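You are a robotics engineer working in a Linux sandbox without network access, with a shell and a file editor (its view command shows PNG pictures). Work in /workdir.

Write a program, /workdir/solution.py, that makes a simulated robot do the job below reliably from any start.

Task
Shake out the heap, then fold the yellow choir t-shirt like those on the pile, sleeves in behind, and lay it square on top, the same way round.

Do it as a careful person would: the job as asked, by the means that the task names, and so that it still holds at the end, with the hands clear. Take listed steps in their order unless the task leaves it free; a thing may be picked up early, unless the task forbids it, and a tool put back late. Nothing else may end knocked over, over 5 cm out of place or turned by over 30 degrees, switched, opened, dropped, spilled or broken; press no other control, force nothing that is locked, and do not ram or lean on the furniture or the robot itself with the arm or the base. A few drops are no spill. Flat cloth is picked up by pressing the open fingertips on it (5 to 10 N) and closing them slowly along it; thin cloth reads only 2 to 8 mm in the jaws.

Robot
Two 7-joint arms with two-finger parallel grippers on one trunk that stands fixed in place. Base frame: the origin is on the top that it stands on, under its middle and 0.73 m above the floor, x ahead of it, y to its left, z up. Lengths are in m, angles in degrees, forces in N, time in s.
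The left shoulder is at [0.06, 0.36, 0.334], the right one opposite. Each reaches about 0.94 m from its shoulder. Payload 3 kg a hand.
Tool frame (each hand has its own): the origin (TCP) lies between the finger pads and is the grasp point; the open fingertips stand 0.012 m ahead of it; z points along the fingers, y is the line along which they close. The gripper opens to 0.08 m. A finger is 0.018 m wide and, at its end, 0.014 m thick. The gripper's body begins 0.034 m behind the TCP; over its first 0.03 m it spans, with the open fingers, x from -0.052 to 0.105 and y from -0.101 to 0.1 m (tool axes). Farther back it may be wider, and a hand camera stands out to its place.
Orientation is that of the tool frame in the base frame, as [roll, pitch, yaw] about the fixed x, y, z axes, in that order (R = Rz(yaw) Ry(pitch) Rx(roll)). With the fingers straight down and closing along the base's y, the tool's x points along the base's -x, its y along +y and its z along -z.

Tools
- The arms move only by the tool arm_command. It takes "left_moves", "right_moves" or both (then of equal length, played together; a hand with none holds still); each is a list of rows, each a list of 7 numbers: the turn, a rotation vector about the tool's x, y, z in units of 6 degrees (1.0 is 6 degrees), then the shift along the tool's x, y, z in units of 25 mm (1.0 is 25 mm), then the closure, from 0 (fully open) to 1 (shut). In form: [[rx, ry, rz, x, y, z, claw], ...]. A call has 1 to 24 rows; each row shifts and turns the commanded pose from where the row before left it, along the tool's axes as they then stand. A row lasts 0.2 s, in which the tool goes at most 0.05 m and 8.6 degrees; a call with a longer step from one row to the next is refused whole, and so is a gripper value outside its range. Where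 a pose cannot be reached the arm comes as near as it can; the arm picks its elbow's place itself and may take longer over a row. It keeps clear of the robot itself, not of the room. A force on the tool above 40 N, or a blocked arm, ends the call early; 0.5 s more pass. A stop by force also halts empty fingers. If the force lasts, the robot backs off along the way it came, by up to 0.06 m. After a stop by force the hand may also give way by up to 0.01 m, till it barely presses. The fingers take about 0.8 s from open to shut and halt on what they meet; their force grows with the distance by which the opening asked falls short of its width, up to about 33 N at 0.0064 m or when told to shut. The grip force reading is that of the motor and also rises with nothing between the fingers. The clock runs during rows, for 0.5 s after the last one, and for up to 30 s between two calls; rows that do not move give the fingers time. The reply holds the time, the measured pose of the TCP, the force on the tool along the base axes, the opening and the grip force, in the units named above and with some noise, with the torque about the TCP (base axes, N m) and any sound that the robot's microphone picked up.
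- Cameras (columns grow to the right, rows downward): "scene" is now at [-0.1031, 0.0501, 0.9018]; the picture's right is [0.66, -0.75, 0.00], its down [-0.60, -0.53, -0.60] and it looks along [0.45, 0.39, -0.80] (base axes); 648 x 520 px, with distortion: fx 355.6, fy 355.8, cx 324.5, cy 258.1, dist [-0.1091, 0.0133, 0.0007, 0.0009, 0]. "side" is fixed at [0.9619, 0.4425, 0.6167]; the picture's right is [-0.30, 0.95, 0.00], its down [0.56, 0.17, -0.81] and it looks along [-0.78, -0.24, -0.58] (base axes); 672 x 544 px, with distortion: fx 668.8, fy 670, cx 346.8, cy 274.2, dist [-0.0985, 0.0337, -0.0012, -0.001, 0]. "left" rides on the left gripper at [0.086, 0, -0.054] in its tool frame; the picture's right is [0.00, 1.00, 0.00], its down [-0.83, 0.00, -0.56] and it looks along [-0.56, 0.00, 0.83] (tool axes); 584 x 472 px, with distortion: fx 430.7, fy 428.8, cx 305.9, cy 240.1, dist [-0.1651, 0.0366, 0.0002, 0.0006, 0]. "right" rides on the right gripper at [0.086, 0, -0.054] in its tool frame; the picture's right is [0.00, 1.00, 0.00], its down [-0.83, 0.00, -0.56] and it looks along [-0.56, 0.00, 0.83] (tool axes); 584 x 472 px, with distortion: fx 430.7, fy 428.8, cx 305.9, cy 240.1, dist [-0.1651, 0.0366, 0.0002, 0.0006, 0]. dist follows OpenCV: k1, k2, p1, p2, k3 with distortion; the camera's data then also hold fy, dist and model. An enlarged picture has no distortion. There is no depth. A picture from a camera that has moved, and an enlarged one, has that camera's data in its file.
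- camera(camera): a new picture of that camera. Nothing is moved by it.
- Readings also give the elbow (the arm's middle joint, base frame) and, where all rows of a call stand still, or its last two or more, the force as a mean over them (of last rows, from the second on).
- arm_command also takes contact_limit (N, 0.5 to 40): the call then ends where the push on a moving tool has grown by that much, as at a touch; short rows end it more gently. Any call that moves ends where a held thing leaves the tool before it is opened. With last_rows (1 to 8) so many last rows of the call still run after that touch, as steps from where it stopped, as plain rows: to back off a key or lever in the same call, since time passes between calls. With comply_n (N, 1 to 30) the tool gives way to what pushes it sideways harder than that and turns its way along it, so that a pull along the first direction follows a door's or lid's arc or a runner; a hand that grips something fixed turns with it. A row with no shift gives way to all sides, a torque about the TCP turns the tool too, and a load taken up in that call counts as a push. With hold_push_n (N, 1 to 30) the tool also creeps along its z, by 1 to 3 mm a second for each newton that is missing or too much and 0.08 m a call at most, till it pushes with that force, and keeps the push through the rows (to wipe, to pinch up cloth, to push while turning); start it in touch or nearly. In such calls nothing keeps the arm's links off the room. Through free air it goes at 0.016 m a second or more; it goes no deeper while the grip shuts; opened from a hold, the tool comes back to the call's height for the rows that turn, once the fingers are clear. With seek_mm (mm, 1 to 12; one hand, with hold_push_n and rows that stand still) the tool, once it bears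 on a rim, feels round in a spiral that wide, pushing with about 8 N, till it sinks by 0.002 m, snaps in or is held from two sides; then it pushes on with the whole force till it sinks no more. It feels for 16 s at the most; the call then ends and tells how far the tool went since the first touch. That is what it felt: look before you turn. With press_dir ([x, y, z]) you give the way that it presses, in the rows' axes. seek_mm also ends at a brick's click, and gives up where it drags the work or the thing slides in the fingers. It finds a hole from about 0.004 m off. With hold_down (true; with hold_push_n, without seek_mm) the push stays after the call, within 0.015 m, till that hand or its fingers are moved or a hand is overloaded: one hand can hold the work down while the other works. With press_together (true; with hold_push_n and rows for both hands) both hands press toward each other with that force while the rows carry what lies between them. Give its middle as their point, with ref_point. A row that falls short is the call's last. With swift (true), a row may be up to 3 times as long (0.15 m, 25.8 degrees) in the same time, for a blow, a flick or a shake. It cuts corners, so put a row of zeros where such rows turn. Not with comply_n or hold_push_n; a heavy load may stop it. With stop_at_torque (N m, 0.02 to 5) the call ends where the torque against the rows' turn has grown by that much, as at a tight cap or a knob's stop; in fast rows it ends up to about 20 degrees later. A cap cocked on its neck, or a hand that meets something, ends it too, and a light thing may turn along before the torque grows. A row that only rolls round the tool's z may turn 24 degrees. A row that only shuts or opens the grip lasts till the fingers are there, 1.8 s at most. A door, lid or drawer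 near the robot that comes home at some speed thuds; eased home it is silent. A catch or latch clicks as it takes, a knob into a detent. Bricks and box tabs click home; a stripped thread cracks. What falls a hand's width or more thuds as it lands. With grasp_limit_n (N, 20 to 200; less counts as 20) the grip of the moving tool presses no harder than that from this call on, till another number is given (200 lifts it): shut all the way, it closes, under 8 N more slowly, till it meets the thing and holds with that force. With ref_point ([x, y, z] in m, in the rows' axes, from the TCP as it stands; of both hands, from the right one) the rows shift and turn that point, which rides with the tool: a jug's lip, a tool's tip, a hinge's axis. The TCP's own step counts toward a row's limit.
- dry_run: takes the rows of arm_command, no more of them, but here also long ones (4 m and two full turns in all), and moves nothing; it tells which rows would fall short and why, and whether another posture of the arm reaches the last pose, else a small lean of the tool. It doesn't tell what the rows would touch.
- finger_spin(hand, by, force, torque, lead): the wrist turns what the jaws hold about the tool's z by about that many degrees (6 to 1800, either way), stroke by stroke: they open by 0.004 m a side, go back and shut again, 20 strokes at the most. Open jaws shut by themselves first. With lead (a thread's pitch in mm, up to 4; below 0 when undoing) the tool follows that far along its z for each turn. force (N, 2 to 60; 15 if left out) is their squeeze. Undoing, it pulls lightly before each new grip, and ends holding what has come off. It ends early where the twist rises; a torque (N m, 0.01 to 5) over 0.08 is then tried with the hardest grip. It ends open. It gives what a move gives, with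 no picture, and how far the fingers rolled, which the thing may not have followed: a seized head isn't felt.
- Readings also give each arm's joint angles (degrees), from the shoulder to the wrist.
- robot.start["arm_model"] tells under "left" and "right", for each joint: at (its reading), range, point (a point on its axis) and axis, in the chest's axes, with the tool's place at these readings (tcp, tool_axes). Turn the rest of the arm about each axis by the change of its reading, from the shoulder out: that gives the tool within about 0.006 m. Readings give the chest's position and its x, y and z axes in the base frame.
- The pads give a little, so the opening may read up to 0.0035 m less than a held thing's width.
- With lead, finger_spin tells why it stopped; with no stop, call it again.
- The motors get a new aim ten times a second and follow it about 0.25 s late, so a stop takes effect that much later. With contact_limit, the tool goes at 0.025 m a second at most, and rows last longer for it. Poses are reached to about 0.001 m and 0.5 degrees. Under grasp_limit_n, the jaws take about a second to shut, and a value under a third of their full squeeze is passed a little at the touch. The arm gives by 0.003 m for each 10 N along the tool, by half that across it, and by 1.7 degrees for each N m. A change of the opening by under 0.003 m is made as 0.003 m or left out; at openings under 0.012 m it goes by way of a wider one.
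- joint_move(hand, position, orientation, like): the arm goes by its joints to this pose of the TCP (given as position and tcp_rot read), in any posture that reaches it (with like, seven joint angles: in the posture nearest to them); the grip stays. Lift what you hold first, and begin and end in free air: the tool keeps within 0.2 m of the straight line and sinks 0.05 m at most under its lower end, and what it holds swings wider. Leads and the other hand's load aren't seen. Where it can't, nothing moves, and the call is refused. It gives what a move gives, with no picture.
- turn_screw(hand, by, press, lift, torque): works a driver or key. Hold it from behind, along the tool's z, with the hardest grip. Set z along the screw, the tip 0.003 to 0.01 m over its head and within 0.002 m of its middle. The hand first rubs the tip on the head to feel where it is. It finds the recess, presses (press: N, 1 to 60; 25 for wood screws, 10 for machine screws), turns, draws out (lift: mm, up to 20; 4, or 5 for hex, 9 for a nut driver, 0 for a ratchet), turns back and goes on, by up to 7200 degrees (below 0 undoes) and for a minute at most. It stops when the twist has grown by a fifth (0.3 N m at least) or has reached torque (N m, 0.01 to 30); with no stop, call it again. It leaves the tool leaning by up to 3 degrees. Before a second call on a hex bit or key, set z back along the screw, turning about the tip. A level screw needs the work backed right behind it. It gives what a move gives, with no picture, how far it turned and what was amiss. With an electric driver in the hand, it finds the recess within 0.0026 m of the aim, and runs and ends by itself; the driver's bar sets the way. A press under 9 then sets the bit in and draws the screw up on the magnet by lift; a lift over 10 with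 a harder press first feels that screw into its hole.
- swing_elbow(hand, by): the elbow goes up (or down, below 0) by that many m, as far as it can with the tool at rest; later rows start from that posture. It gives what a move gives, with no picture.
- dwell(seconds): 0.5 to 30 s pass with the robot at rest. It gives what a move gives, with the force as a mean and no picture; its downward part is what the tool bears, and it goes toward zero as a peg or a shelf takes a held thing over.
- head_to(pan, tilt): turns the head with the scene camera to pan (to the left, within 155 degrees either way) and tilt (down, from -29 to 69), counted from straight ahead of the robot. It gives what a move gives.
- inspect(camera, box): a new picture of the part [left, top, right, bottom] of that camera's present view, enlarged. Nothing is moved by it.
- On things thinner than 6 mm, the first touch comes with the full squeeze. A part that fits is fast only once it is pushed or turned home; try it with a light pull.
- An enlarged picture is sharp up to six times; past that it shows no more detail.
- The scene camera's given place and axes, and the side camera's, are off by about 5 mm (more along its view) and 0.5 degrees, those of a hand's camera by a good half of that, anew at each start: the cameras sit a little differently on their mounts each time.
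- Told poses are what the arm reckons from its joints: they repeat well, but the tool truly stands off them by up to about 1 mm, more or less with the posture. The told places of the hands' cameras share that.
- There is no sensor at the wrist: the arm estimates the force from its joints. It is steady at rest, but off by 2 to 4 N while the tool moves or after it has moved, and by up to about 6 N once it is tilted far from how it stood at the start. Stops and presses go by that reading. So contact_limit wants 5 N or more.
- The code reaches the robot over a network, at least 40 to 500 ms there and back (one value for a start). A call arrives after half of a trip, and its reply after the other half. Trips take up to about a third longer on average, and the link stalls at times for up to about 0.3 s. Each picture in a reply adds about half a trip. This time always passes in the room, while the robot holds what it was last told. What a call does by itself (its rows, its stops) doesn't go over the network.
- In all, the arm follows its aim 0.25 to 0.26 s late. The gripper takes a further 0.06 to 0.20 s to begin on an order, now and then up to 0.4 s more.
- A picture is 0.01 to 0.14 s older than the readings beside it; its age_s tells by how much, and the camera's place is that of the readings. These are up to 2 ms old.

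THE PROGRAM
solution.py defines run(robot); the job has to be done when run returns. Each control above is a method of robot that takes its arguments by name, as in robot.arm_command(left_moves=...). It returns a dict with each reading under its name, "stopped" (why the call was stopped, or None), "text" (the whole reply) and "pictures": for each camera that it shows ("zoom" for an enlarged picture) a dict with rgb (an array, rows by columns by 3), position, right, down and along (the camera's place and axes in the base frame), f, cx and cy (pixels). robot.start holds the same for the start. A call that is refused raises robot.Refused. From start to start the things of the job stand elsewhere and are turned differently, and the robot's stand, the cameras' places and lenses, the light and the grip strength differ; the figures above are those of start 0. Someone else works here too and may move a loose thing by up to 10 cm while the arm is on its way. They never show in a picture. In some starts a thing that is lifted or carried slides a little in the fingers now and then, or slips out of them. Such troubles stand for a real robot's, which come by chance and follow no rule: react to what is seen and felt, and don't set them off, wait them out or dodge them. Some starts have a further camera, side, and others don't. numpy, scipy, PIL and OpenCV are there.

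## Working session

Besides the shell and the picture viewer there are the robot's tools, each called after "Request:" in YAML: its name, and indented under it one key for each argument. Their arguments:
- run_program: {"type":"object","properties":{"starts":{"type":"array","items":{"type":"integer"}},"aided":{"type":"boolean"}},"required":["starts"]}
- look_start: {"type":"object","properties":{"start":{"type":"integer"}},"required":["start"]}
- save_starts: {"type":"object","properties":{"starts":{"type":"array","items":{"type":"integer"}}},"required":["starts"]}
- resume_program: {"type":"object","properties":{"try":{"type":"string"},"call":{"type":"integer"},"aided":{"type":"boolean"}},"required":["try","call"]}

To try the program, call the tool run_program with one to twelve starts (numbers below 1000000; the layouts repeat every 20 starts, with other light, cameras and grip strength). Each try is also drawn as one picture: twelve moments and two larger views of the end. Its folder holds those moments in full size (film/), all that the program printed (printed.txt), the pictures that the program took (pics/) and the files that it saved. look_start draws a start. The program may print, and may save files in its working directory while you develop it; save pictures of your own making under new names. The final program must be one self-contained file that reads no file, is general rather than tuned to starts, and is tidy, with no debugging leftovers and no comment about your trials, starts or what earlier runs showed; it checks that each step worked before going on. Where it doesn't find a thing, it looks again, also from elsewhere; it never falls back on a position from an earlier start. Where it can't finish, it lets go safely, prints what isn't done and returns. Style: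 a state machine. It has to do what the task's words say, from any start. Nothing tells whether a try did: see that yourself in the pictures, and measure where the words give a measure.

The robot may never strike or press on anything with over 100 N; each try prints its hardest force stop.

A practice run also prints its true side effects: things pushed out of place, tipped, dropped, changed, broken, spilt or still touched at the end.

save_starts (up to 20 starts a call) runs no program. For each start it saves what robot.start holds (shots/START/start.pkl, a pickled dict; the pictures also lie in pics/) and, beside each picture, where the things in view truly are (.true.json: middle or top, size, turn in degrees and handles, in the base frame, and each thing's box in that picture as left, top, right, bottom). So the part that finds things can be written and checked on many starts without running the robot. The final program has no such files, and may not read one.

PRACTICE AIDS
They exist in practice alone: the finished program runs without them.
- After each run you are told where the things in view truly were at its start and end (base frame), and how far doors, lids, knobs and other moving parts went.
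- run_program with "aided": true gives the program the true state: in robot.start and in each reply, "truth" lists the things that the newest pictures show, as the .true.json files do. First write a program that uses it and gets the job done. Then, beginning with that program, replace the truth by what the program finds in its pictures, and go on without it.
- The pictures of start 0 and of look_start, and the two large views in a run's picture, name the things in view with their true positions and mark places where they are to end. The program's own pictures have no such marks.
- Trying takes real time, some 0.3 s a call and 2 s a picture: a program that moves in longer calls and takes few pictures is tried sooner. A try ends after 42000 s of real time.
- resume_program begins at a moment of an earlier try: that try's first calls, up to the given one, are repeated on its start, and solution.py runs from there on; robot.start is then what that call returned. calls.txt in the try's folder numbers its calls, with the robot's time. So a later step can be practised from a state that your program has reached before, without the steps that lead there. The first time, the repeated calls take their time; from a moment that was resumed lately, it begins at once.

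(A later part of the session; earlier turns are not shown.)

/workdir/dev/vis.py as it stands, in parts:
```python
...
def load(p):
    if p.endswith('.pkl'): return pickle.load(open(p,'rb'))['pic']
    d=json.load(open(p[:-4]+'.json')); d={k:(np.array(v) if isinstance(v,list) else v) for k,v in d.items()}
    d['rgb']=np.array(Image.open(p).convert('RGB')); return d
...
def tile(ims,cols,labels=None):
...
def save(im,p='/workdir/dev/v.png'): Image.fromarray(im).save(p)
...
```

View /workdir/dev/v.png

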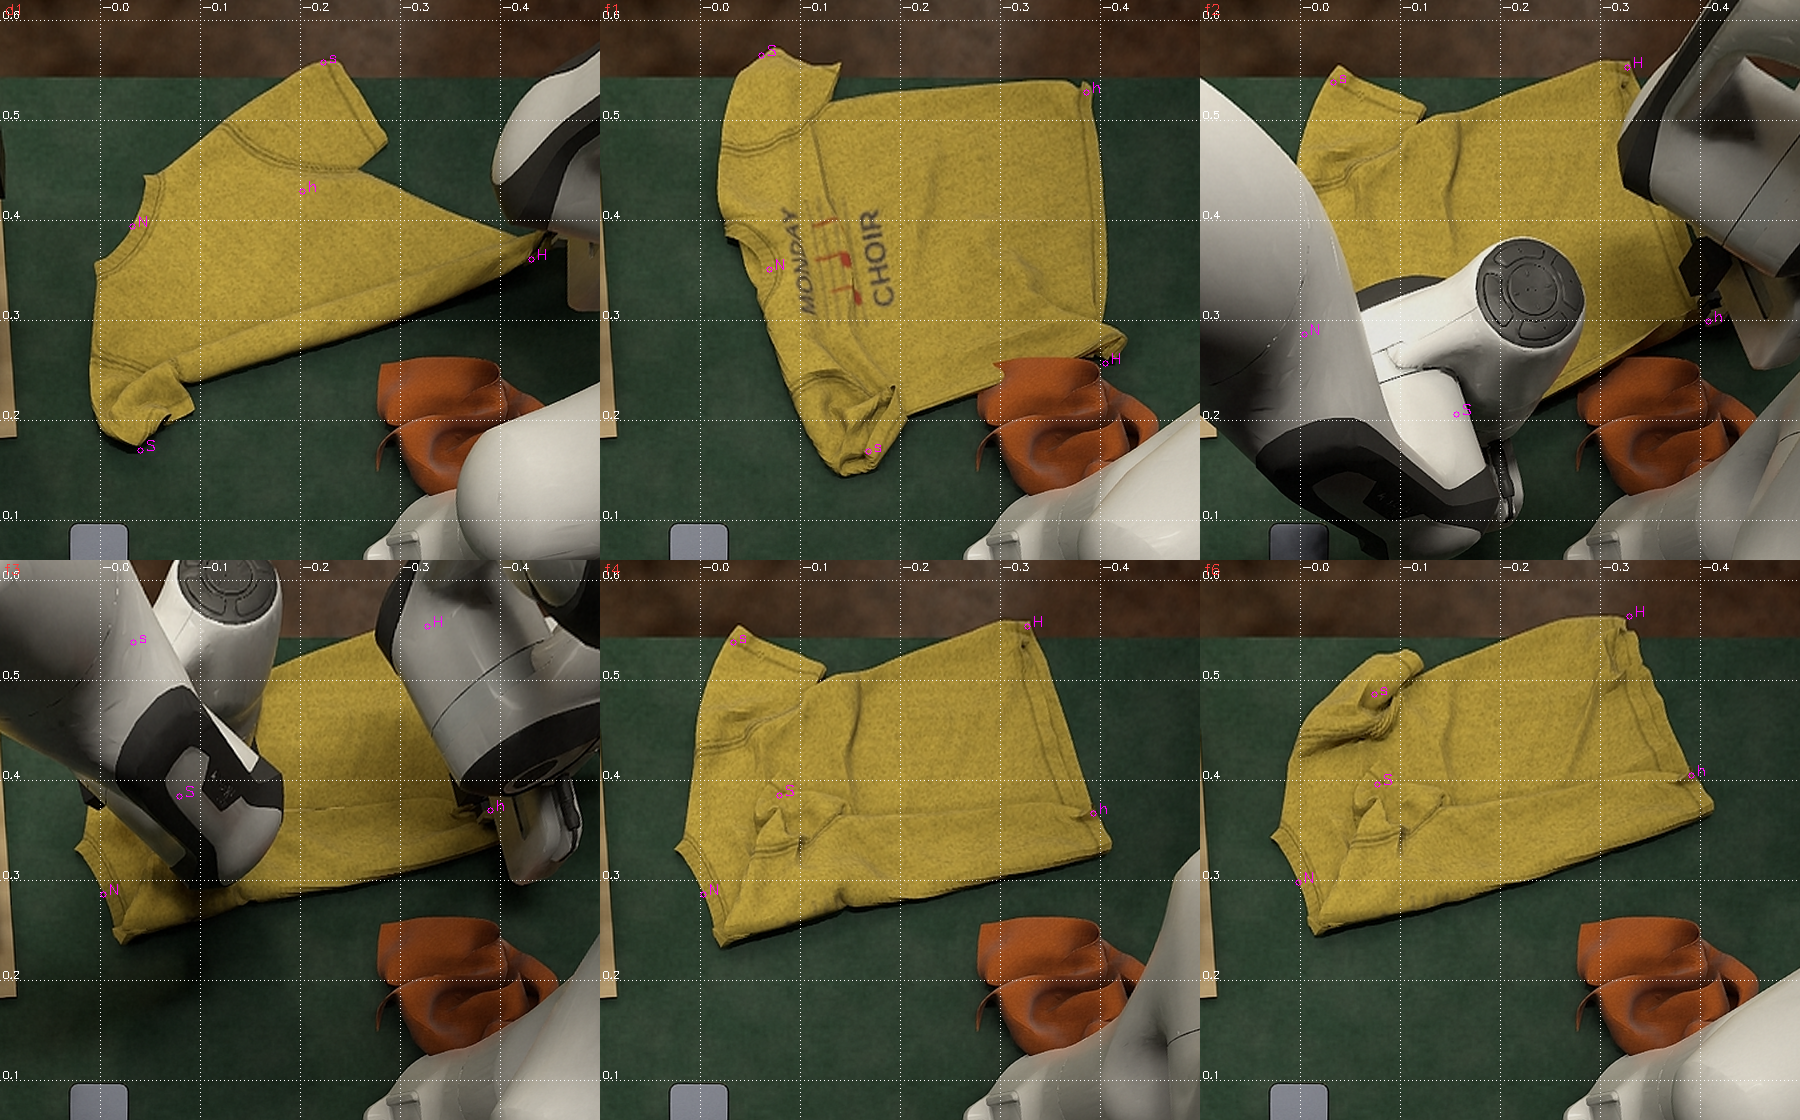

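```bash
cd /workdir; ls; ls dev runs; cat dev/lib0.py; cat dev/lib1.py; cat dev/e4.py
```

```text
dev
pics
runs
shots
solution.py
start0
dev:
e1.py
e2.py
e3.py
e4.py
kin.py
lg.py
lib0.py
lib1.py
m_scene0.png
m_scene1.png
m_side0.png
m_side1.png
mock0.py
v.png
vis.py

runs:
002_start0
003_start1
003_start10
003_start12
003_start13
003_start15
003_start18
003_start19
003_start2
003_start3
003_start5
003_start6
003_start7
004_start0
004_start1
004_start2
004_start3
004_start6
004_start8
005_start0
005_start1
005_start2
005_start3
005_start6
005_start8
import time, pickle
import numpy as np
import cv2
from scipy.spatial.transform import Rotation as Rot, Slerp

HANDS = ("left", "right")

def down(yaw=0.0, pitch=0.0, roll=0.0):
    """Fingers down, turned by yaw about z; pitch>0 leans the fingertips forward (+x before yaw)."""
    return (Rot.from_euler("z", yaw, degrees=True) * Rot.from_euler("y", -pitch, degrees=True)
            * Rot.from_euler("x", roll, degrees=True) * Rot.from_matrix(np.diag([-1.0, 1.0, -1.0])))

class Bot:
    def __init__(self, robot):
        self.r = robot
        self.last = robot.start
        self.claw = {h: float(np.clip(1 - self.last[h + "_finger_gap"] / 0.08, 0, 1)) for h in HANDS}
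        for h in HANDS:
            if self.claw[h] > 0.8: self.claw[h] = 1.0
            if self.claw[h] < 0.02: self.claw[h] = 0.0
        self.n = 0
        self.cmd = {h: (self.mpos(h), self.mrot(h)) for h in HANDS}
        self.t0 = time.time()
    def pos(self, h): return self.cmd[h][0]
    def rot(self, h): return self.cmd[h][1]
    def mpos(self, h): return np.array(self.last[h + "_position"], float)
    def mrot(self, h): return Rot.from_euler("xyz", self.last[h + "_tcp_rot"], degrees=True)
    def gap(self, h): return self.last[h + "_finger_gap"]
    def force(self, h): return np.array(self.last[h + "_contact_force"], float)
    def note(self, rep):
        if "left_position" in rep and "right_position" in rep: self.last = rep
        else: self.last = {**self.last, **rep}
        return rep
    def show(self, tag=""):
        L = self.last
        print(f"[{tag}] t={L['time_s']:.1f} real={time.time()-self.t0:.0f} stop={L.get('stopped')}", *[
            f"\n    {h} p={L[h+'_position']} r={L[h+'_tcp_rot']} F={L[h+'_contact_force']} gap={L[h+'_finger_gap']} q={L[h+'_joint angles']}" for h in HANDS], flush=True)
    def rows(self, h, poses):
        p, R = self.pos(h), self.rot(h)
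        out = []
        for q, S, c in poses:
            out.append([*(np.degrees((R.inv() * S).as_rotvec()) / 6), *(R.inv().apply(q - p) / 0.025), float(c)])
            p, R = q, S
        return [[float(v) for v in r] for r in out]
    def play(self, paths, **kw):
        n = max(len(v) for v in paths.values())
        paths = {h: list(v) + [v[-1]] * (n - len(v)) for h, v in paths.items()}
        allrows = {h: self.rows(h, v) for h, v in paths.items()}
        for i in range(0, n, 24):
            rep = self.note(self.r.arm_command(**{h + "_moves": v[i:i + 24] for h, v in allrows.items()}, **kw))
            for h, v in paths.items():
                w = v[min(i + 23, n - 1)]
                self.claw[h] = w[2]; self.cmd[h] = (np.array(w[0], float), w[1])
                err = np.linalg.norm(self.mpos(h) - w[0]); er = np.degrees((self.mrot(h).inv() * w[1]).magnitude())
                if err > 0.008 or er > 3: log("   short", h, np.array(w[0], float), self.mpos(h), er, [l for l in rep["text"].split("\n") if ":" not in l or len(l) > 90])
                if rep["stopped"] or "hold_push_n" in kw: self.cmd[h] = (self.mpos(h), self.mrot(h))
            if rep["stopped"]:
                log("STOPPED", rep["stopped"]); break
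        return rep
    def go(self, step=0.045, turn=8.0, hold=0, kw=None, **goals):
        """goals: hand=[(pos, rot or None, claw or None), ...] waypoints, played in step."""
        goals = {h: (g if isinstance(g, list) else [g]) for h, g in goals.items()}
        cur = {h: (self.pos(h), self.rot(h), self.claw[h]) for h in goals}
        paths = {h: [] for h in goals}
        for k in range(max(len(g) for g in goals.values())):
            nxt = {}
            for h, g in goals.items():
                w = tuple(g[min(k, len(g) - 1)]) + (None, None)
                nxt[h] = tuple(cur[h][j] if w[j] is None else w[j] for j in range(3))
                nxt[h] = (np.array(nxt[h][0], float),) + nxt[h][1:]
            n = max(1, *[int(np.ceil(max(np.linalg.norm(nxt[h][0] - cur[h][0]) / step,
                    np.degrees((cur[h][1].inv() * nxt[h][1]).magnitude()) / turn) - 1e-6)) for h in goals])
            for h in goals:
                (p, R, c), (q, S, d) = cur[h], nxt[h]
                rv = (R.inv() * S).as_rotvec()
                for i in range(1, n + 1):
                    f = i / n
                    paths[h].append((p + (q - p) * f, R * Rot.from_rotvec(rv * f), c + (d - c) * f))
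            cur = nxt
        for h in goals: paths[h] += [paths[h][-1]] * hold
        return self.play(paths, **(kw or {}))
    def grip(self, n=1, **claws):
        return self.play({h: [(self.pos(h), self.rot(h), self.claw[h] + (c - self.claw[h]) * (i + 1) / n) for i in range(n)] for h, c in claws.items()})
    def cam(self, name, tag=None):
        rep = self.r.camera(camera=name)
        pic = rep["pictures"][name]
        if tag:
            pickle.dump({"pic": pic, "truth": rep.get("truth"), "read": {k: v for k, v in self.last.items() if k != "pictures"}}, open(f"{tag}_{name}.pkl", "wb"))
        if rep.get("truth") and getattr(self, "verbose", False):
            for t in rep["truth"] if isinstance(rep["truth"], list) else rep["truth"].get("things", []):
                if t["name"].startswith("yellow"): print("   truth", tag, {k: v for k, v in t.items() if k not in ("name", "box")})
        return pic
    def head(self, pan, tilt): return self.note(self.r.head_to(pan=pan, tilt=tilt))

def project(pic, P):
    P = np.asarray(P, float) - pic["position"]
    z = P @ pic["along"]; x = P @ pic["right"] / z; y = P @ pic["down"] / z
    if pic.get("dist") is not None:
        k1, k2, p1, p2, k3 = pic["dist"]; r2 = x * x + y * y; s = 1 + k1 * r2 + k2 * r2 * r2 + k3 * r2 ** 3
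        x, y = x * s + 2 * p1 * x * y + p2 * (r2 + 2 * x * x), y * s + p1 * (r2 + 2 * y * y) + 2 * p2 * x * y
    return np.stack([pic["f"] * x + pic["cx"], pic.get("fy", pic["f"]) * y + pic["cy"]], -1)

def yellow(rgb):
    f = cv2.GaussianBlur(rgb.astype(np.float32), (0, 0), 0.8)
    r, g, b = f[..., 0], f[..., 1], f[..., 2]
    return ((g - b) / (r + g + b + 2) > 0.21) & (r > 0.95 * g) & (g > 0.66 * r) & (r > 20)

def plane_mask(pic, P):
    uv = project(pic, P).astype(np.float32)
    return cv2.remap(yellow(pic["rgb"]).astype(np.uint8), uv[..., 0], uv[..., 1], cv2.INTER_NEAREST)

def biggest(m):
    n, lab, st, _ = cv2.connectedComponentsWithStats(cv2.morphologyEx(m, cv2.MORPH_OPEN, np.ones((2, 2), np.uint8)))
    return lab == 1 + np.argmax(st[1:, 4]) if n > 1 else lab > 0

def things(rep):
    t = rep.get("truth") or []
    return t if isinstance(t, list) else t["things"]

def look(b, tag, box=None):
    rep = b.r.inspect(camera="scene", box=box) if box else b.r.camera(camera="scene")
    pic = rep["pictures"]["zoom" if box else "scene"]
    tr = [t for t in things(rep) if t["name"].startswith("yellow")]
    pickle.dump({"pic": pic, "truth": rep.get("truth"), "read": {k: v for k, v in b.last.items() if k != "pictures"}}, open(f"{tag}.pkl", "wb"))
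    b.truth = tr[0] if tr else None
    if tr: log(tag, "own", tr[0]["own_corners"], "neck", tr[0]["neck"], "open", tr[0]["lies_open"])
    return pic

LOG = []
def log(*a):
    LOG.append(" ".join(str(np.round(v, 3).tolist()) if isinstance(v, (np.ndarray, np.floating, float)) else str(v) for v in a))
    open("log.txt", "w").write("\n".join(LOG) + "\n")

def st(b, tag):
    L = b.last
    log(f"[{tag}] t={L['time_s']:.1f} real={time.time()-b.t0:.0f} stop={L.get('stopped')}", *[
        f"| {h[0]} p={L[h+'_position']} F={L[h+'_contact_force']} gap={L[h+'_finger_gap']} ex={L[h+'_elbow'][0]}" for h in HANDS])

def outward(h, p, tilt, yaw=0.0):
    """fingers down with the given yaw, then leaned away from the shoulder"""
    d = np.array([p[0] - 0.06, p[1] - (0.36 if h == "left" else -0.36), 0]); d /= np.linalg.norm(d)
    return Rot.from_rotvec(np.cross(d, [0, 0, 1]) * np.radians(tilt)) * down(yaw)

Z = np.array([0, 0, 1.0])
def v3(p, z): return np.array([p[0], p[1], z], float)
def unit(v): return np.asarray(v, float) / np.linalg.norm(v)
def lean(d, ang): return Rot.from_rotvec(np.cross(Z, unit(v3(d, 0))) * np.radians(ang))
def deg(d): return np.degrees(np.arctan2(d[1], d[0]))
def jaw(h, d):
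    """yaw that closes along d"""
    c = -90 if h == "left" else 75
    return (deg(d) - 90 - c + 90) % 180 - 90 + c
SH = {"left": np.array([0.06, 0.36]), "right": np.array([0.06, -0.36])}
def reach(h, p, yaw):
    d = np.asarray(p[:2]) - SH[h]; r = np.linalg.norm(d)
    ang = np.interp(r, [0.19, 0.30, 0.72, 0.90], [25, 0, 0, -35]) - np.interp(np.hypot(r, max(p[2] - 0.12, 0) * 1.0), [0.66, 0.9], [0, 35]) * (p[2] > 0.3)
    return lean(d, max(ang, -50)) * down(yaw)
def W(h, p, yaw, c=None): return (np.array(p, float), reach(h, p, yaw), c)

def pinch(b, T, V, push=False, op=None, lift=0.05, tag="p"):
    """T: hand -> (xy, closing direction pointing out of the cloth)"""
    op = op or V["open"]; c0 = 1 - op / 0.08
    yaw = {h: jaw(h, d) for h, (p, d) in T.items()}
    pin = V["pin"] and not push
    P = {h: np.array(p[:2]) + (unit(d[:2]) * op / 2 * 0 if pin else 0) for h, (p, d) in T.items()}
    zt = 0.02 if push else V["z"]
    way = {h: [W(h, v3(P[h], max(0.09, min(b.pos(h)[2], 0.14))), yaw[h], c0), W(h, v3(P[h], 0.035), yaw[h], c0), W(h, v3(P[h], zt + 0.005), yaw[h], c0), W(h, v3(P[h], zt), yaw[h], c0)] for h in T}
    b.go(step=0.1, turn=20, kw=dict(swift=True), **{h: w[:1] for h, w in way.items()})
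    b.go(**{h: w[1:] for h, w in way.items()}); st(b, tag + " touch")
    n = V["n"]
    paths = {}
    for h, (p, d) in T.items():
        d = unit(v3(d, 0))
        q = b.pos(h).copy()
        if not push: q[2] += np.clip((b.force(h)[2] - 7) / 3300, -0.002, 0.008)
        paths[h] = [(q + (-d * op / 2 * (i + 1) / n if pin else np.cross(d, Z) * 0.0004 * (i + 1)), b.rot(h), c0 + (1 - c0) * (i + 1) / n) for i in range(n)]
        if push: paths[h] = [(q, b.rot(h), c0)] * 3 + paths[h]
        paths[h] += [(paths[h][-1][0] + np.cross(d, Z) * 0.0004 * i, b.rot(h), 1.0) for i in (1, 2)]
    b.play(paths, **(dict(hold_push_n=7) if push else {})); st(b, tag + " shut")
    for h in T: b.cam(h, tag)
    if lift:
        b.go(**{h: (b.pos(h) + Z * lift, None) for h in T}); st(b, tag + " up")
    return all(b.gap(h) > 0.0006 for h in T)

def shake(b, hs, amp=0.1, n=2):
    b.play({h: [(b.pos(h) + [0, 0, dz], b.rot(h), 1.0) for dz in [-amp, -amp, 0, 0] * n] for h in hs}, swift=True)

BOX = [240, 200, 540, 440]
def own(b, tag, box=BOX):
    pic = look(b, tag, box)
    if b.truth is None: pic = look(b, tag + "w")
    return np.array(b.truth["own_corners"] + [b.truth["neck"]]), pic

def cloth_pts(pic, ymax):
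    X, Y = np.meshgrid(np.arange(0.05, 0.62, 0.002), np.arange(-0.55, ymax, 0.002), indexing="ij")
    m = biggest(plane_mask(pic, np.stack([X, Y, np.full_like(X, 0.004)], -1)))
    return np.stack([X[m], Y[m]], -1)

def inward(P, p):
    return unit(P[np.linalg.norm(P - p[:2], axis=1) < 0.06].mean(0) - p[:2])

def run(robot):
    b = Bot(robot)
    x0 = round(robot.start["left_position"][0], 3)
    V = {0.331: dict(open=0.03, z=0.013, n=4, pin=False, inn=0.008), 0.449: dict(open=0.045, z=0.013, n=5, pin=False, inn=0.008),
         0.364: dict(open=0.03, z=0.013, n=4, pin=True, inn=0.004), 0.372: dict(open=0.045, z=0.013, n=5, pin=True, inn=0.004),
         0.414: dict(open=0.025, z=0.013, n=3, pin=False, inn=0.016), 0.398: dict(open=0.04, z=0.013, n=2, pin=False, inn=0.016)}[x0]
    log(V)
    T = things(robot.start)
    heap = [t for t in T if t["name"].startswith("yellow")][0]
    pile = [t for t in T if t["name"].startswith("folded")][0]
    ymax = pile["centre"][1] - 0.095 - 0.115 * abs(np.cos(np.radians(pile["yaw"]))) - 0.012
    b.head(0, 56)
    S = np.array(heap["own_corners"][2][:2]); d = unit(S - heap["centre"][:2])
    b.go(left=(v3(S, 0.2), down(jaw("left", [d[1], -d[0]])), 0.3), right=([0.47, -0.42, 0.25], down(45), 0.3))
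    if not pinch(b, {"left": (S - d * 0.008, np.array([d[1], -d[0]]))}, V, push=True, op=0.05, lift=0, tag="g1"): return
    b.go(left=[W("left", v3(S, 0.45), -90), W("left", [0.40, -0.2, 0.66], -90)], step=0.09, turn=15, kw=dict(swift=True))
    shake(b, ["left"]); st(b, "shaken")
    K, _ = own(b, "h0", None)
    ln = 0.66 - K[:, 2].min(); low = int(np.argmin(K[:4, 2])); log("hang", ln, low)
    b.go(left=[W("left", [0.40, -0.27, ln], -90), W("left", [0.40, -0.27 + 0.72 * ln, 0.45 * ln], -90)]); st(b, "laid")
    K, pic = own(b, "l0")
    d = inward(cloth_pts(pic, ymax), K[low])
    if not pinch(b, {"right": (K[low, :2] + d * V["inn"], -d)}, V, tag="g2"): return
    def two(way, **kw):
        b.go(left=[W("left", [x, yc + half, z], -90) for x, yc, z, half in way], right=[W("right", [x, yc - half, z], 90) for x, yc, z, half in way], **kw)
    half = (ln - 0.035) / 2
    two([(0.5, -0.17, 0.42, half - 0.02), (0.6, -0.17, 0.42, half)]); st(b, "diag")
    shake(b, HANDS, n=1)
    own(b, "d0", None)
    two([(0.62, -0.17, 0.13, half), (0.45, -0.17, 0.09, half)])
    b.go(left=[W("left", [0.22, -0.17 + half - 0.07, 0.06], -90), (None, None, 0.4), W("left", [0.3, 0.12, 0.2], -90)],
         right=[W("right", [0.36, -0.17 - half - 0.04, 0.07], 90)]); st(b, "dragged")
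    K, pic = own(b, "d1")
    k = 3 if low == 0 else 2
    log("sleeve", k)
    P = cloth_pts(pic, ymax); d = inward(P, K[k]); g = K[k, :2] + d * V["inn"]
    while g[0] > 0.525: g = g + d * 0.003 + [-0.001, 0]
    if not pinch(b, {"left": (g, -d)}, V, tag="g3"): return
    a = np.array([0.259, -0.966]); n = np.array([0.966, 0.259])
    yO = min(0.02, ymax - 0.03); O = np.array([(0.305 - 0.259 * yO) / 0.966, yO])
    def at(u, v, z): return v3(O + n * u + a * v, z)
    def side(way, **kw):
        b.go(left=[W("left", w[0], -75, w[2] if len(w) > 2 else None) for w in way], right=[W("right", w[1], 105, w[2] if len(w) > 2 else None) for w in way], **kw)
    def lay(tag):
        side([(at(0.12, 0.13, 0.46), at(0.12, 0.40, 0.40)), (at(0.24, 0.125, 0.48), at(0.24, 0.40, 0.40))]); st(b, tag + " up")
        shake(b, HANDS, n=1)
        own(b, tag + "h", None)
        side([(at(0.26, 0.125, 0.2), at(0.26, 0.40, 0.12)), (at(0.1, 0.12, 0.10), at(0.16, 0.40, 0.07)), (at(-0.185, 0.12, 0.075), at(-0.12, 0.40, 0.04))]); st(b, tag + " dragged")
    def away():
        b.go(left=[(None, None, 0.45), (b.pos("left") + Z * 0.07, None), W("left", [0.40, 0.22, 0.25], -75)], right=[(None, None, 0.45), (b.pos("right") + Z * 0.07, None), W("right", [0.42, -0.58, 0.2], 105)])
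    def far(K):
        ks = 2 + int(K[3, :2] @ n > K[2, :2] @ n); kh = int(K[1, :2] @ n > K[0, :2] @ n)
        ax = unit((K[0, :2] + K[1, :2]) / 2 - K[4, :2]); nn = np.array([-ax[1], ax[0]])
        gs = K[ks, :2] + ax * 0.018 - nn * (V["inn"] + 0.004); gh = K[kh, :2] - ax * 0.012 - nn * V["inn"]
        while gs[0] > 0.528: gs = gs - nn * 0.003
        while gh[0] > 0.528: gh = gh - nn * 0.003
        return gs, gh, ax, nn
    lay("a"); away(); st(b, "flat1")
    K, pic = own(b, "f1"); own(b, "f1z", [280, 240, 500, 416])
    gs, gh, ax, nn = far(K)
    if not pinch(b, {"left": (gs, nn), "right": (gh, nn)}, V, tag="g4"): return
    lay("b"); own(b, "f2")
    def arc(u, v, th, sgn, w=0.092):
        rho = abs(u) - w
        return at(sgn * (w + rho * np.cos(np.radians(th))), v, 0.022 + rho * np.sin(np.radians(th)) * 0.9)
    side([(arc(0.215, 0.12, th, -1), arc(0.135, 0.40, th, -1)) for th in (70, 100, 130, 160, 180)], step=0.03); st(b, "fold1")
    own(b, "f3"); away()
    K, pic = own(b, "f4"); own(b, "f4z", [280, 240, 500, 416])
    gs, gh, ax, nn = far(K)
    if not pinch(b, {"left": (gs, nn), "right": (gh, nn)}, V, lift=0, tag="g5"): return
    O, a, n = K[4, :2], ax, nn
    us, vs, uh, vh = (gs - O) @ n, (gs - O) @ a, (gh - O) @ n, (gh - O) @ a
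    log("far", us, vs, uh, vh)
    side([(arc(us, vs, th, 1), arc(uh, vh, th, 1)) for th in (30, 60, 90, 120, 150, 180)], step=0.03); st(b, "fold2")
    own(b, "f5"); away()
    own(b, "f6"); own(b, "f6z", [280, 240, 500, 416]); st(b, "end")
```

```bash
cd /workdir; cat dev/vis.py; cat dev/kin.py; cat dev/mock0.py; cat dev/lg.py; ls runs/005_start0; nproc; free -m; which gcc cc clang tcc as ld rustc go java node; python -c "import numba" ; pip list 2>/dev/null
```

```text
import pickle, numpy as np, cv2, json, glob
from PIL import Image
def load(p):
    if p.endswith('.pkl'): return pickle.load(open(p,'rb'))['pic']
    d=json.load(open(p[:-4]+'.json')); d={k:(np.array(v) if isinstance(v,list) else v) for k,v in d.items()}
    d['rgb']=np.array(Image.open(p).convert('RGB')); return d
def project(pic,P):
    P=np.asarray(P,float)-pic['position']
    z=P@pic['along']; x=P@pic['right']/z; y=P@pic['down']/z
    if pic.get('dist') is not None:
        k1,k2,p1,p2,k3=pic['dist']; r2=x*x+y*y; s=1+k1*r2+k2*r2*r2+k3*r2**3
        x,y=x*s+2*p1*x*y+p2*(r2+2*x*x), y*s+p1*(r2+2*y*y)+2*p2*x*y
    return np.stack([pic['f']*x+pic['cx'],pic.get('fy',pic['f'])*y+pic['cy']],-1)
def top(pic,x0,x1,y0,y1,res=0.002,z=0.0,grid=True):
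    xs=np.arange(x1,x0,-res); ys=np.arange(y1,y0,-res)
    X,Y=np.meshgrid(xs,ys,indexing='ij')
    uv=project(pic,np.stack([X,Y,np.full_like(X,z)],-1)).astype(np.float32)
    im=cv2.remap(pic['rgb'],uv[...,0],uv[...,1],cv2.INTER_CUBIC)
    if grid:
        for x in np.arange(np.ceil(x0*10)/10,x1,0.1):
            r=int(round((x1-x)/res)); im[r:r+1,::4]=255; cv2.putText(im,f'{x:.1f}',(2,r-2),0,0.35,(255,255,255))
        for y in np.arange(np.ceil(y0*10)/10,y1,0.1):
            c=int(round((y1-y)/res)); im[::4,c:c+1]=255; cv2.putText(im,f'{y:.1f}',(c+2,10),0,0.35,(255,255,255))
    return im
def tile(ims,cols,labels=None):
    h=max(i.shape[0] for i in ims); w=max(i.shape[1] for i in ims)
    rows=(len(ims)+cols-1)//cols
    W=np.zeros((h*rows,w*cols,3),np.uint8)
    for k,i in enumerate(ims):
        i=np.ascontiguousarray(i if i.ndim==3 else np.stack([i]*3,-1))
        if labels: cv2.putText(i,str(labels[k]),(4,14),0,0.5,(255,60,60),1)
        W[(k//cols)*h:(k//cols)*h+i.shape[0],(k%cols)*w:(k%cols)*w+i.shape[1]]=i
    return W
def save(im,p='/workdir/dev/v.png'): Image.fromarray(im).save(p)
def shot(path,x0=0.06,x1=0.62,y0=-0.50,y1=0.10,res=0.001,z=0.003,grid=True):
    D=pickle.load(open(path,'rb'))
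    im=top(D['pic'],x0,x1,y0,y1,res=res,z=z,grid=grid)
    for T in [t for t in (D.get('truth') or []) if t['name'].startswith('yellow')]:
        for k,p in enumerate(T['own_corners']+[T['neck']]):
            c=(int((y1-p[1])/res),int((x1-p[0])/res)); cv2.circle(im,c,3,(255,0,255),1); cv2.putText(im,'HhSsN'[k],(c[0]+5,c[1]),0,0.5,(255,0,255),1)
    return im
import pickle, numpy as np
from scipy.spatial.transform import Rotation as Rot
S0=pickle.load(open('/workdir/shots/0/start.pkl','rb'))
def rod(a,t):
    x,y,z=a; c,s=np.cos(t),np.sin(t); C=1-c
    return np.array([[c+x*x*C,x*y*C-z*s,x*z*C+y*s],[y*x*C+z*s,c+y*y*C,y*z*C-x*s],[z*x*C-y*s,z*y*C+x*s,c+z*z*C]])
class Arm:
    def __init__(s,h,start=S0):
        m=start['arm_model'][h]; s.h=h
        s.q0=np.radians(m['at']); s.lim=np.radians(m['range'])
        s.pt=np.array(m['point'])+[0,0,0.334]; s.ax=np.array(m['axis'],float); s.ax/=np.linalg.norm(s.ax,axis=1)[:,None]
        s.tcp=np.array(m['tcp'])+[0,0,0.334]; s.R0=Rot.from_euler('xyz',start[h+'_tcp_rot'],degrees=True).as_matrix()
        s.q=s.q0.copy()
    def fk(s,q):
        R=np.eye(3); t=np.zeros(3); P=[];A=[]
        for i in range(7):
            P.append(R@s.pt[i]+t); A.append(R@s.ax[i])
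            Ri=rod(s.ax[i],q[i]-s.q0[i]); t=t+R@(s.pt[i]-Ri@s.pt[i]); R=R@Ri
        return R@s.tcp+t,R@s.R0,np.array(P),np.array(A)
    def ik(s,p,R,q=None,it=30,null=0.02):
        q=(s.q if q is None else q).copy()
        for k in range(it):
            x,M,P,A=s.fk(q)
            e=np.r_[p-x,0.3*Rot.from_matrix(R@M.T).as_rotvec()]
            J=np.vstack([np.cross(A,x-P).T,0.3*A.T])
            mid=s.lim.mean(1); half=(s.lim[:,1]-s.lim[:,0])/2
            u=(q-mid)/half
            w=np.ones(7)
            for _ in range(3):
                Jw=J*w; Ji=Jw.T@np.linalg.inv(Jw@Jw.T+2e-5*np.eye(6))
                dq=w*(Ji@e)
                if k<3:
                    g=-u**5*3; g[2]-=q[2]*1.0; g[4]-=q[4]*0.2
                    dq+=w*((np.eye(7)-Ji@Jw)@(g*null*w))
                bad=((q+dq>s.lim[:,1])|(q+dq<s.lim[:,0]))&(w>0.5)
                if not bad.any(): break
                w[bad]=0.01
            m=np.abs(dq).max()
            if m>0.2: dq*=0.2/m
            q=np.clip(q+dq,s.lim[:,0],s.lim[:,1])
            if k>=3 and np.abs(e).max()<1e-4: break
        x,M,P,A=s.fk(q)
        return q,np.linalg.norm(p-x),np.degrees(Rot.from_matrix(R@M.T).magnitude()),P
import sys; sys.path.insert(0,'/workdir/dev')
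import pickle, json, numpy as np, copy, glob
from kin import *
from vis import load
class Refused(Exception): pass
class Mock:
    Refused=Refused
    def __init__(s,n):
        s.start=pickle.load(open(f'/workdir/shots/{n}/start.pkl','rb'))
        s.start['truth']=json.load(open(f'/workdir/shots/{n}/pics/000_scene.true.json'))['things']
        s.arm={h:Arm(h,s.start) for h in ('left','right')}; s.t=0
        s.cmd={h:list(a.fk(a.q)[:2]) for h,a in s.arm.items()}; s.c={h:0 for h in s.arm}
    def rep(s):
        r={'stopped':None,'time_s':s.t,'text':'','pictures':{},'truth':s.start['truth']}
        for h,a in s.arm.items():
            x,M,P,A=a.fk(a.q)
            r.update({h+'_position':x.round(4).tolist(),h+'_tcp_rot':Rot.from_matrix(M).as_euler('xyz',degrees=True).round(1).tolist(),h+'_finger_gap':max(0.004,0.08*(1-s.c[h])),h+'_contact_force':[0,0,0],h+'_elbow':P[3].round(3).tolist(),h+'_joint angles':np.degrees(a.q).round(0).tolist()})
        return r
    def arm_command(s,left_moves=None,right_moves=None,swift=False,**kw):
        k=3 if swift else 1
        for h,rows in (('left',left_moves),('right',right_moves)):
            if not rows: continue
            assert len(rows)<=24; n=len(rows)
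            for r in rows:
                r=np.array(r); assert np.linalg.norm(r[:3])*6<=8.6*k+1e-6 and np.linalg.norm(r[3:6])*0.025<=0.05*k+1e-6 and 0<=r[6]<=1,r
                p,R=s.cmd[h]; p=p+R@r[3:6]*0.025; R=R@Rot.from_rotvec(np.radians(r[:3]*6)).as_matrix(); s.cmd[h]=[p,R]; s.c[h]=r[6]
                a=s.arm[h]; a.q,e,er,P=a.ik(p,R)
                if e>0.004 or er>2 or P[3][0]<-0.14: print('   !! t=%.1f'%s.t,h,p.round(3),'err %.3f %.1f elbow %.3f'%(e,er,P[3][0]),np.degrees(a.q).round(0))
        s.t+=n*0.2+0.8
        return s.rep()
    def head_to(s,**k): s.t+=1.7; return s.rep()
    def camera(s,camera):
        r=s.rep(); r['pictures']={camera:load('/workdir/runs/002_start0/e_scene.pkl')}; return r
    def inspect(s,camera,box):
        r=s.rep(); r['pictures']={'zoom':load('/workdir/runs/002_start0/e_scene.pkl')}; return r
import sys,re
for f in sys.argv[1:]:
    print('==',f)
    for l in open(f):
        l=l.rstrip()
        if ' own ' in l: continue
        m=re.match(r'\[(.*?)\] t=(\S+) real=(\S+) stop=(.*?) \| l p=\[(.*?)\] F=\[(.*?)\] gap=(\S+) ex=(\S+) \| r p=\[(.*?)\] F=\[(.*?)\] gap=(\S+) ex=(\S+)',l)
        if m:
            g=m.groups(); z=lambda s:s.split(',')[2].strip()
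            print(f"{g[0]} {g[1]} L z{z(g[4])} F{z(g[5])} g{float(g[6])*1000:.1f} R z{z(g[8])} F{z(g[9])} g{float(g[10])*1000:.1f}",end='; ')
        else: print('\n'+l[:260])
    print()
ah.pkl
bh.pkl
calls.txt
d0.pkl
d1.pkl
f1.pkl
f1z.pkl
f2.pkl
f3.pkl
f4.pkl
f4z.pkl
f5.pkl
f6.pkl
f6z.pkl
film
film.png
g1_left.pkl
g2_right.pkl
g3_left.pkl
g4_left.pkl
g4_right.pkl
g5_left.pkl
g5_right.pkl
h0.pkl
l0.pkl
log.txt
pics
printed.txt
solution.py
2
               total        used        free      shared  buff/cache   available
Mem:            3984         288        3718          13         196        3696
Swap:              0           0           0which: no gcc in (/usr/local/sbin:/usr/local/bin:/usr/sbin:/usr/bin:/sbin:/bin)
which: no cc in (/usr/local/sbin:/usr/local/bin:/usr/sbin:/usr/bin:/sbin:/bin)
which: no clang in (/usr/local/sbin:/usr/local/bin:/usr/sbin:/usr/bin:/sbin:/bin)
which: no tcc in (/usr/local/sbin:/usr/local/bin:/usr/sbin:/usr/bin:/sbin:/bin)
which: no as in (/usr/local/sbin:/usr/local/bin:/usr/sbin:/usr/bin:/sbin:/bin)
which: no ld in (/usr/local/sbin:/usr/local/bin:/usr/sbin:/usr/bin:/sbin:/bin)
which: no rustc in (/usr/local/sbin:/usr/local/bin:/usr/sbin:/usr/bin:/sbin:/bin)
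which: no go in (/usr/local/sbin:/usr/local/bin:/usr/sbin:/usr/bin:/sbin:/bin)
which: no java in (/usr/local/sbin:/usr/local/bin:/usr/sbin:/usr/bin:/sbin:/bin)
which: no node in (/usr/local/sbin:/usr/local/bin:/usr/sbin:/usr/bin:/sbin:/bin)
Traceback (most recent call last):
  File "<string>", line 1, in <module>
    import numba
ModuleNotFoundError: No module named 'numba'
```

View /workdir/start0/pics/000_scene.png

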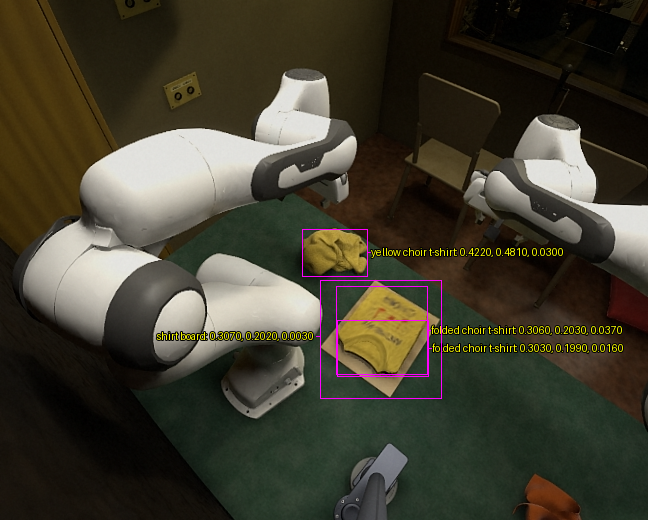

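```bash
cd /workdir/dev; python - <<'E'
from vis import *
R='/workdir/runs/005_start0/'
ims=[cv2.resize(load(R+n+'.pkl')['rgb'],(480,385)) for n in ['h0','l0','d0','d1','ah','f1','bh','f2','f3']]
save(tile(ims,3,['h0','l0','d0','d1','ah','f1','bh','f2','f3']))
E
cat /workdir/runs/005_start0/calls.txt | head -80; cat /workdir/shots/0/pics/000_scene.true.json
```

```text
1 1.7 s head_to
2 5.3 s arm_command
3 6.8 s arm_command
4 8.5 s arm_command
5 12.4 s arm_command
6 12.7 s camera
7 16.1 s arm_command
8 18.8 s arm_command
9 19.1 s camera
10 22.9 s arm_command
11 23.2 s inspect
12 24.7 s arm_command
13 26.4 s arm_command
14 33.8 s arm_command
15 34.0 s camera
16 35.8 s arm_command
17 38.9 s arm_command
18 40.5 s arm_command
19 40.7 s camera
20 44.5 s arm_command
21 48.8 s arm_command
22 49.0 s inspect
23 51.0 s arm_command
24 52.8 s arm_command
25 55.6 s arm_command
26 55.8 s camera
27 57.2 s arm_command
28 60.6 s arm_command
29 62.2 s arm_command
30 62.5 s camera
31 67.9 s arm_command
32 72.8 s arm_command
33 73.1 s inspect
34 73.4 s inspect
35 75.4 s arm_command
36 77.2 s arm_command
37 79.8 s arm_command
38 80.1 s camera
39 80.4 s camera
40 82.5 s arm_command
41 86.0 s arm_command
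42 88.3 s arm_command
43 88.5 s camera
44 93.9 s arm_command
45 94.2 s inspect
46 98.4 s arm_command
47 98.6 s inspect
48 102.9 s arm_command
49 103.1 s inspect
50 103.4 s inspect
51 106.4 s arm_command
52 108.2 s arm_command
53 110.5 s arm_command
54 110.7 s camera
55 111.1 s camera
56 113.4 s arm_command
57 113.7 s inspect
58 119.5 s arm_command
59 119.7 s inspect
60 120.0 s inspect
{"time_s": 0.0, "things": [{"name": "yellow choir t-shirt", "centre": [0.422, 0.481, 0.03], "corners": [[0.322, 0.481, 0.016], [0.429, 0.365, 0.01], [0.525, 0.458, 0.002], [0.435, 0.575, 0.011]], "top_z": 0.09, "own_corners": [[0.432, 0.512, 0.002], [0.444, 0.454, 0.002], [0.433, 0.37, 0.001], [0.373, 0.517, 0.001]], "lies_open": 0.2, "neck": [0.415, 0.463, 0.052], "box": [302, 229, 367, 276]}, {"name": "folded choir t-shirt", "centre": [0.306, 0.203, 0.037], "size": [0.189, 0.229, 0.021], "yaw": 95.0, "tilt": 0, "foot_top_z": [0.027, 0.048], "box": [336, 286, 427, 374]}, {"name": "folded choir t-shirt", "centre": [0.303, 0.199, 0.016], "size": [0.189, 0.229, 0.021], "yaw": 93.0, "tilt": 0, "foot_top_z": [0.004, 0.028], "box": [337, 320, 428, 376]}, {"name": "shirt board", "centre": [0.307, 0.202, 0.003], "size": [0.22, 0.27, 0.006], "yaw": 94.0, "tilt": 0, "foot_top_z": [0.0, 0.006], "box": [320, 280, 441, 398]}]}
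```

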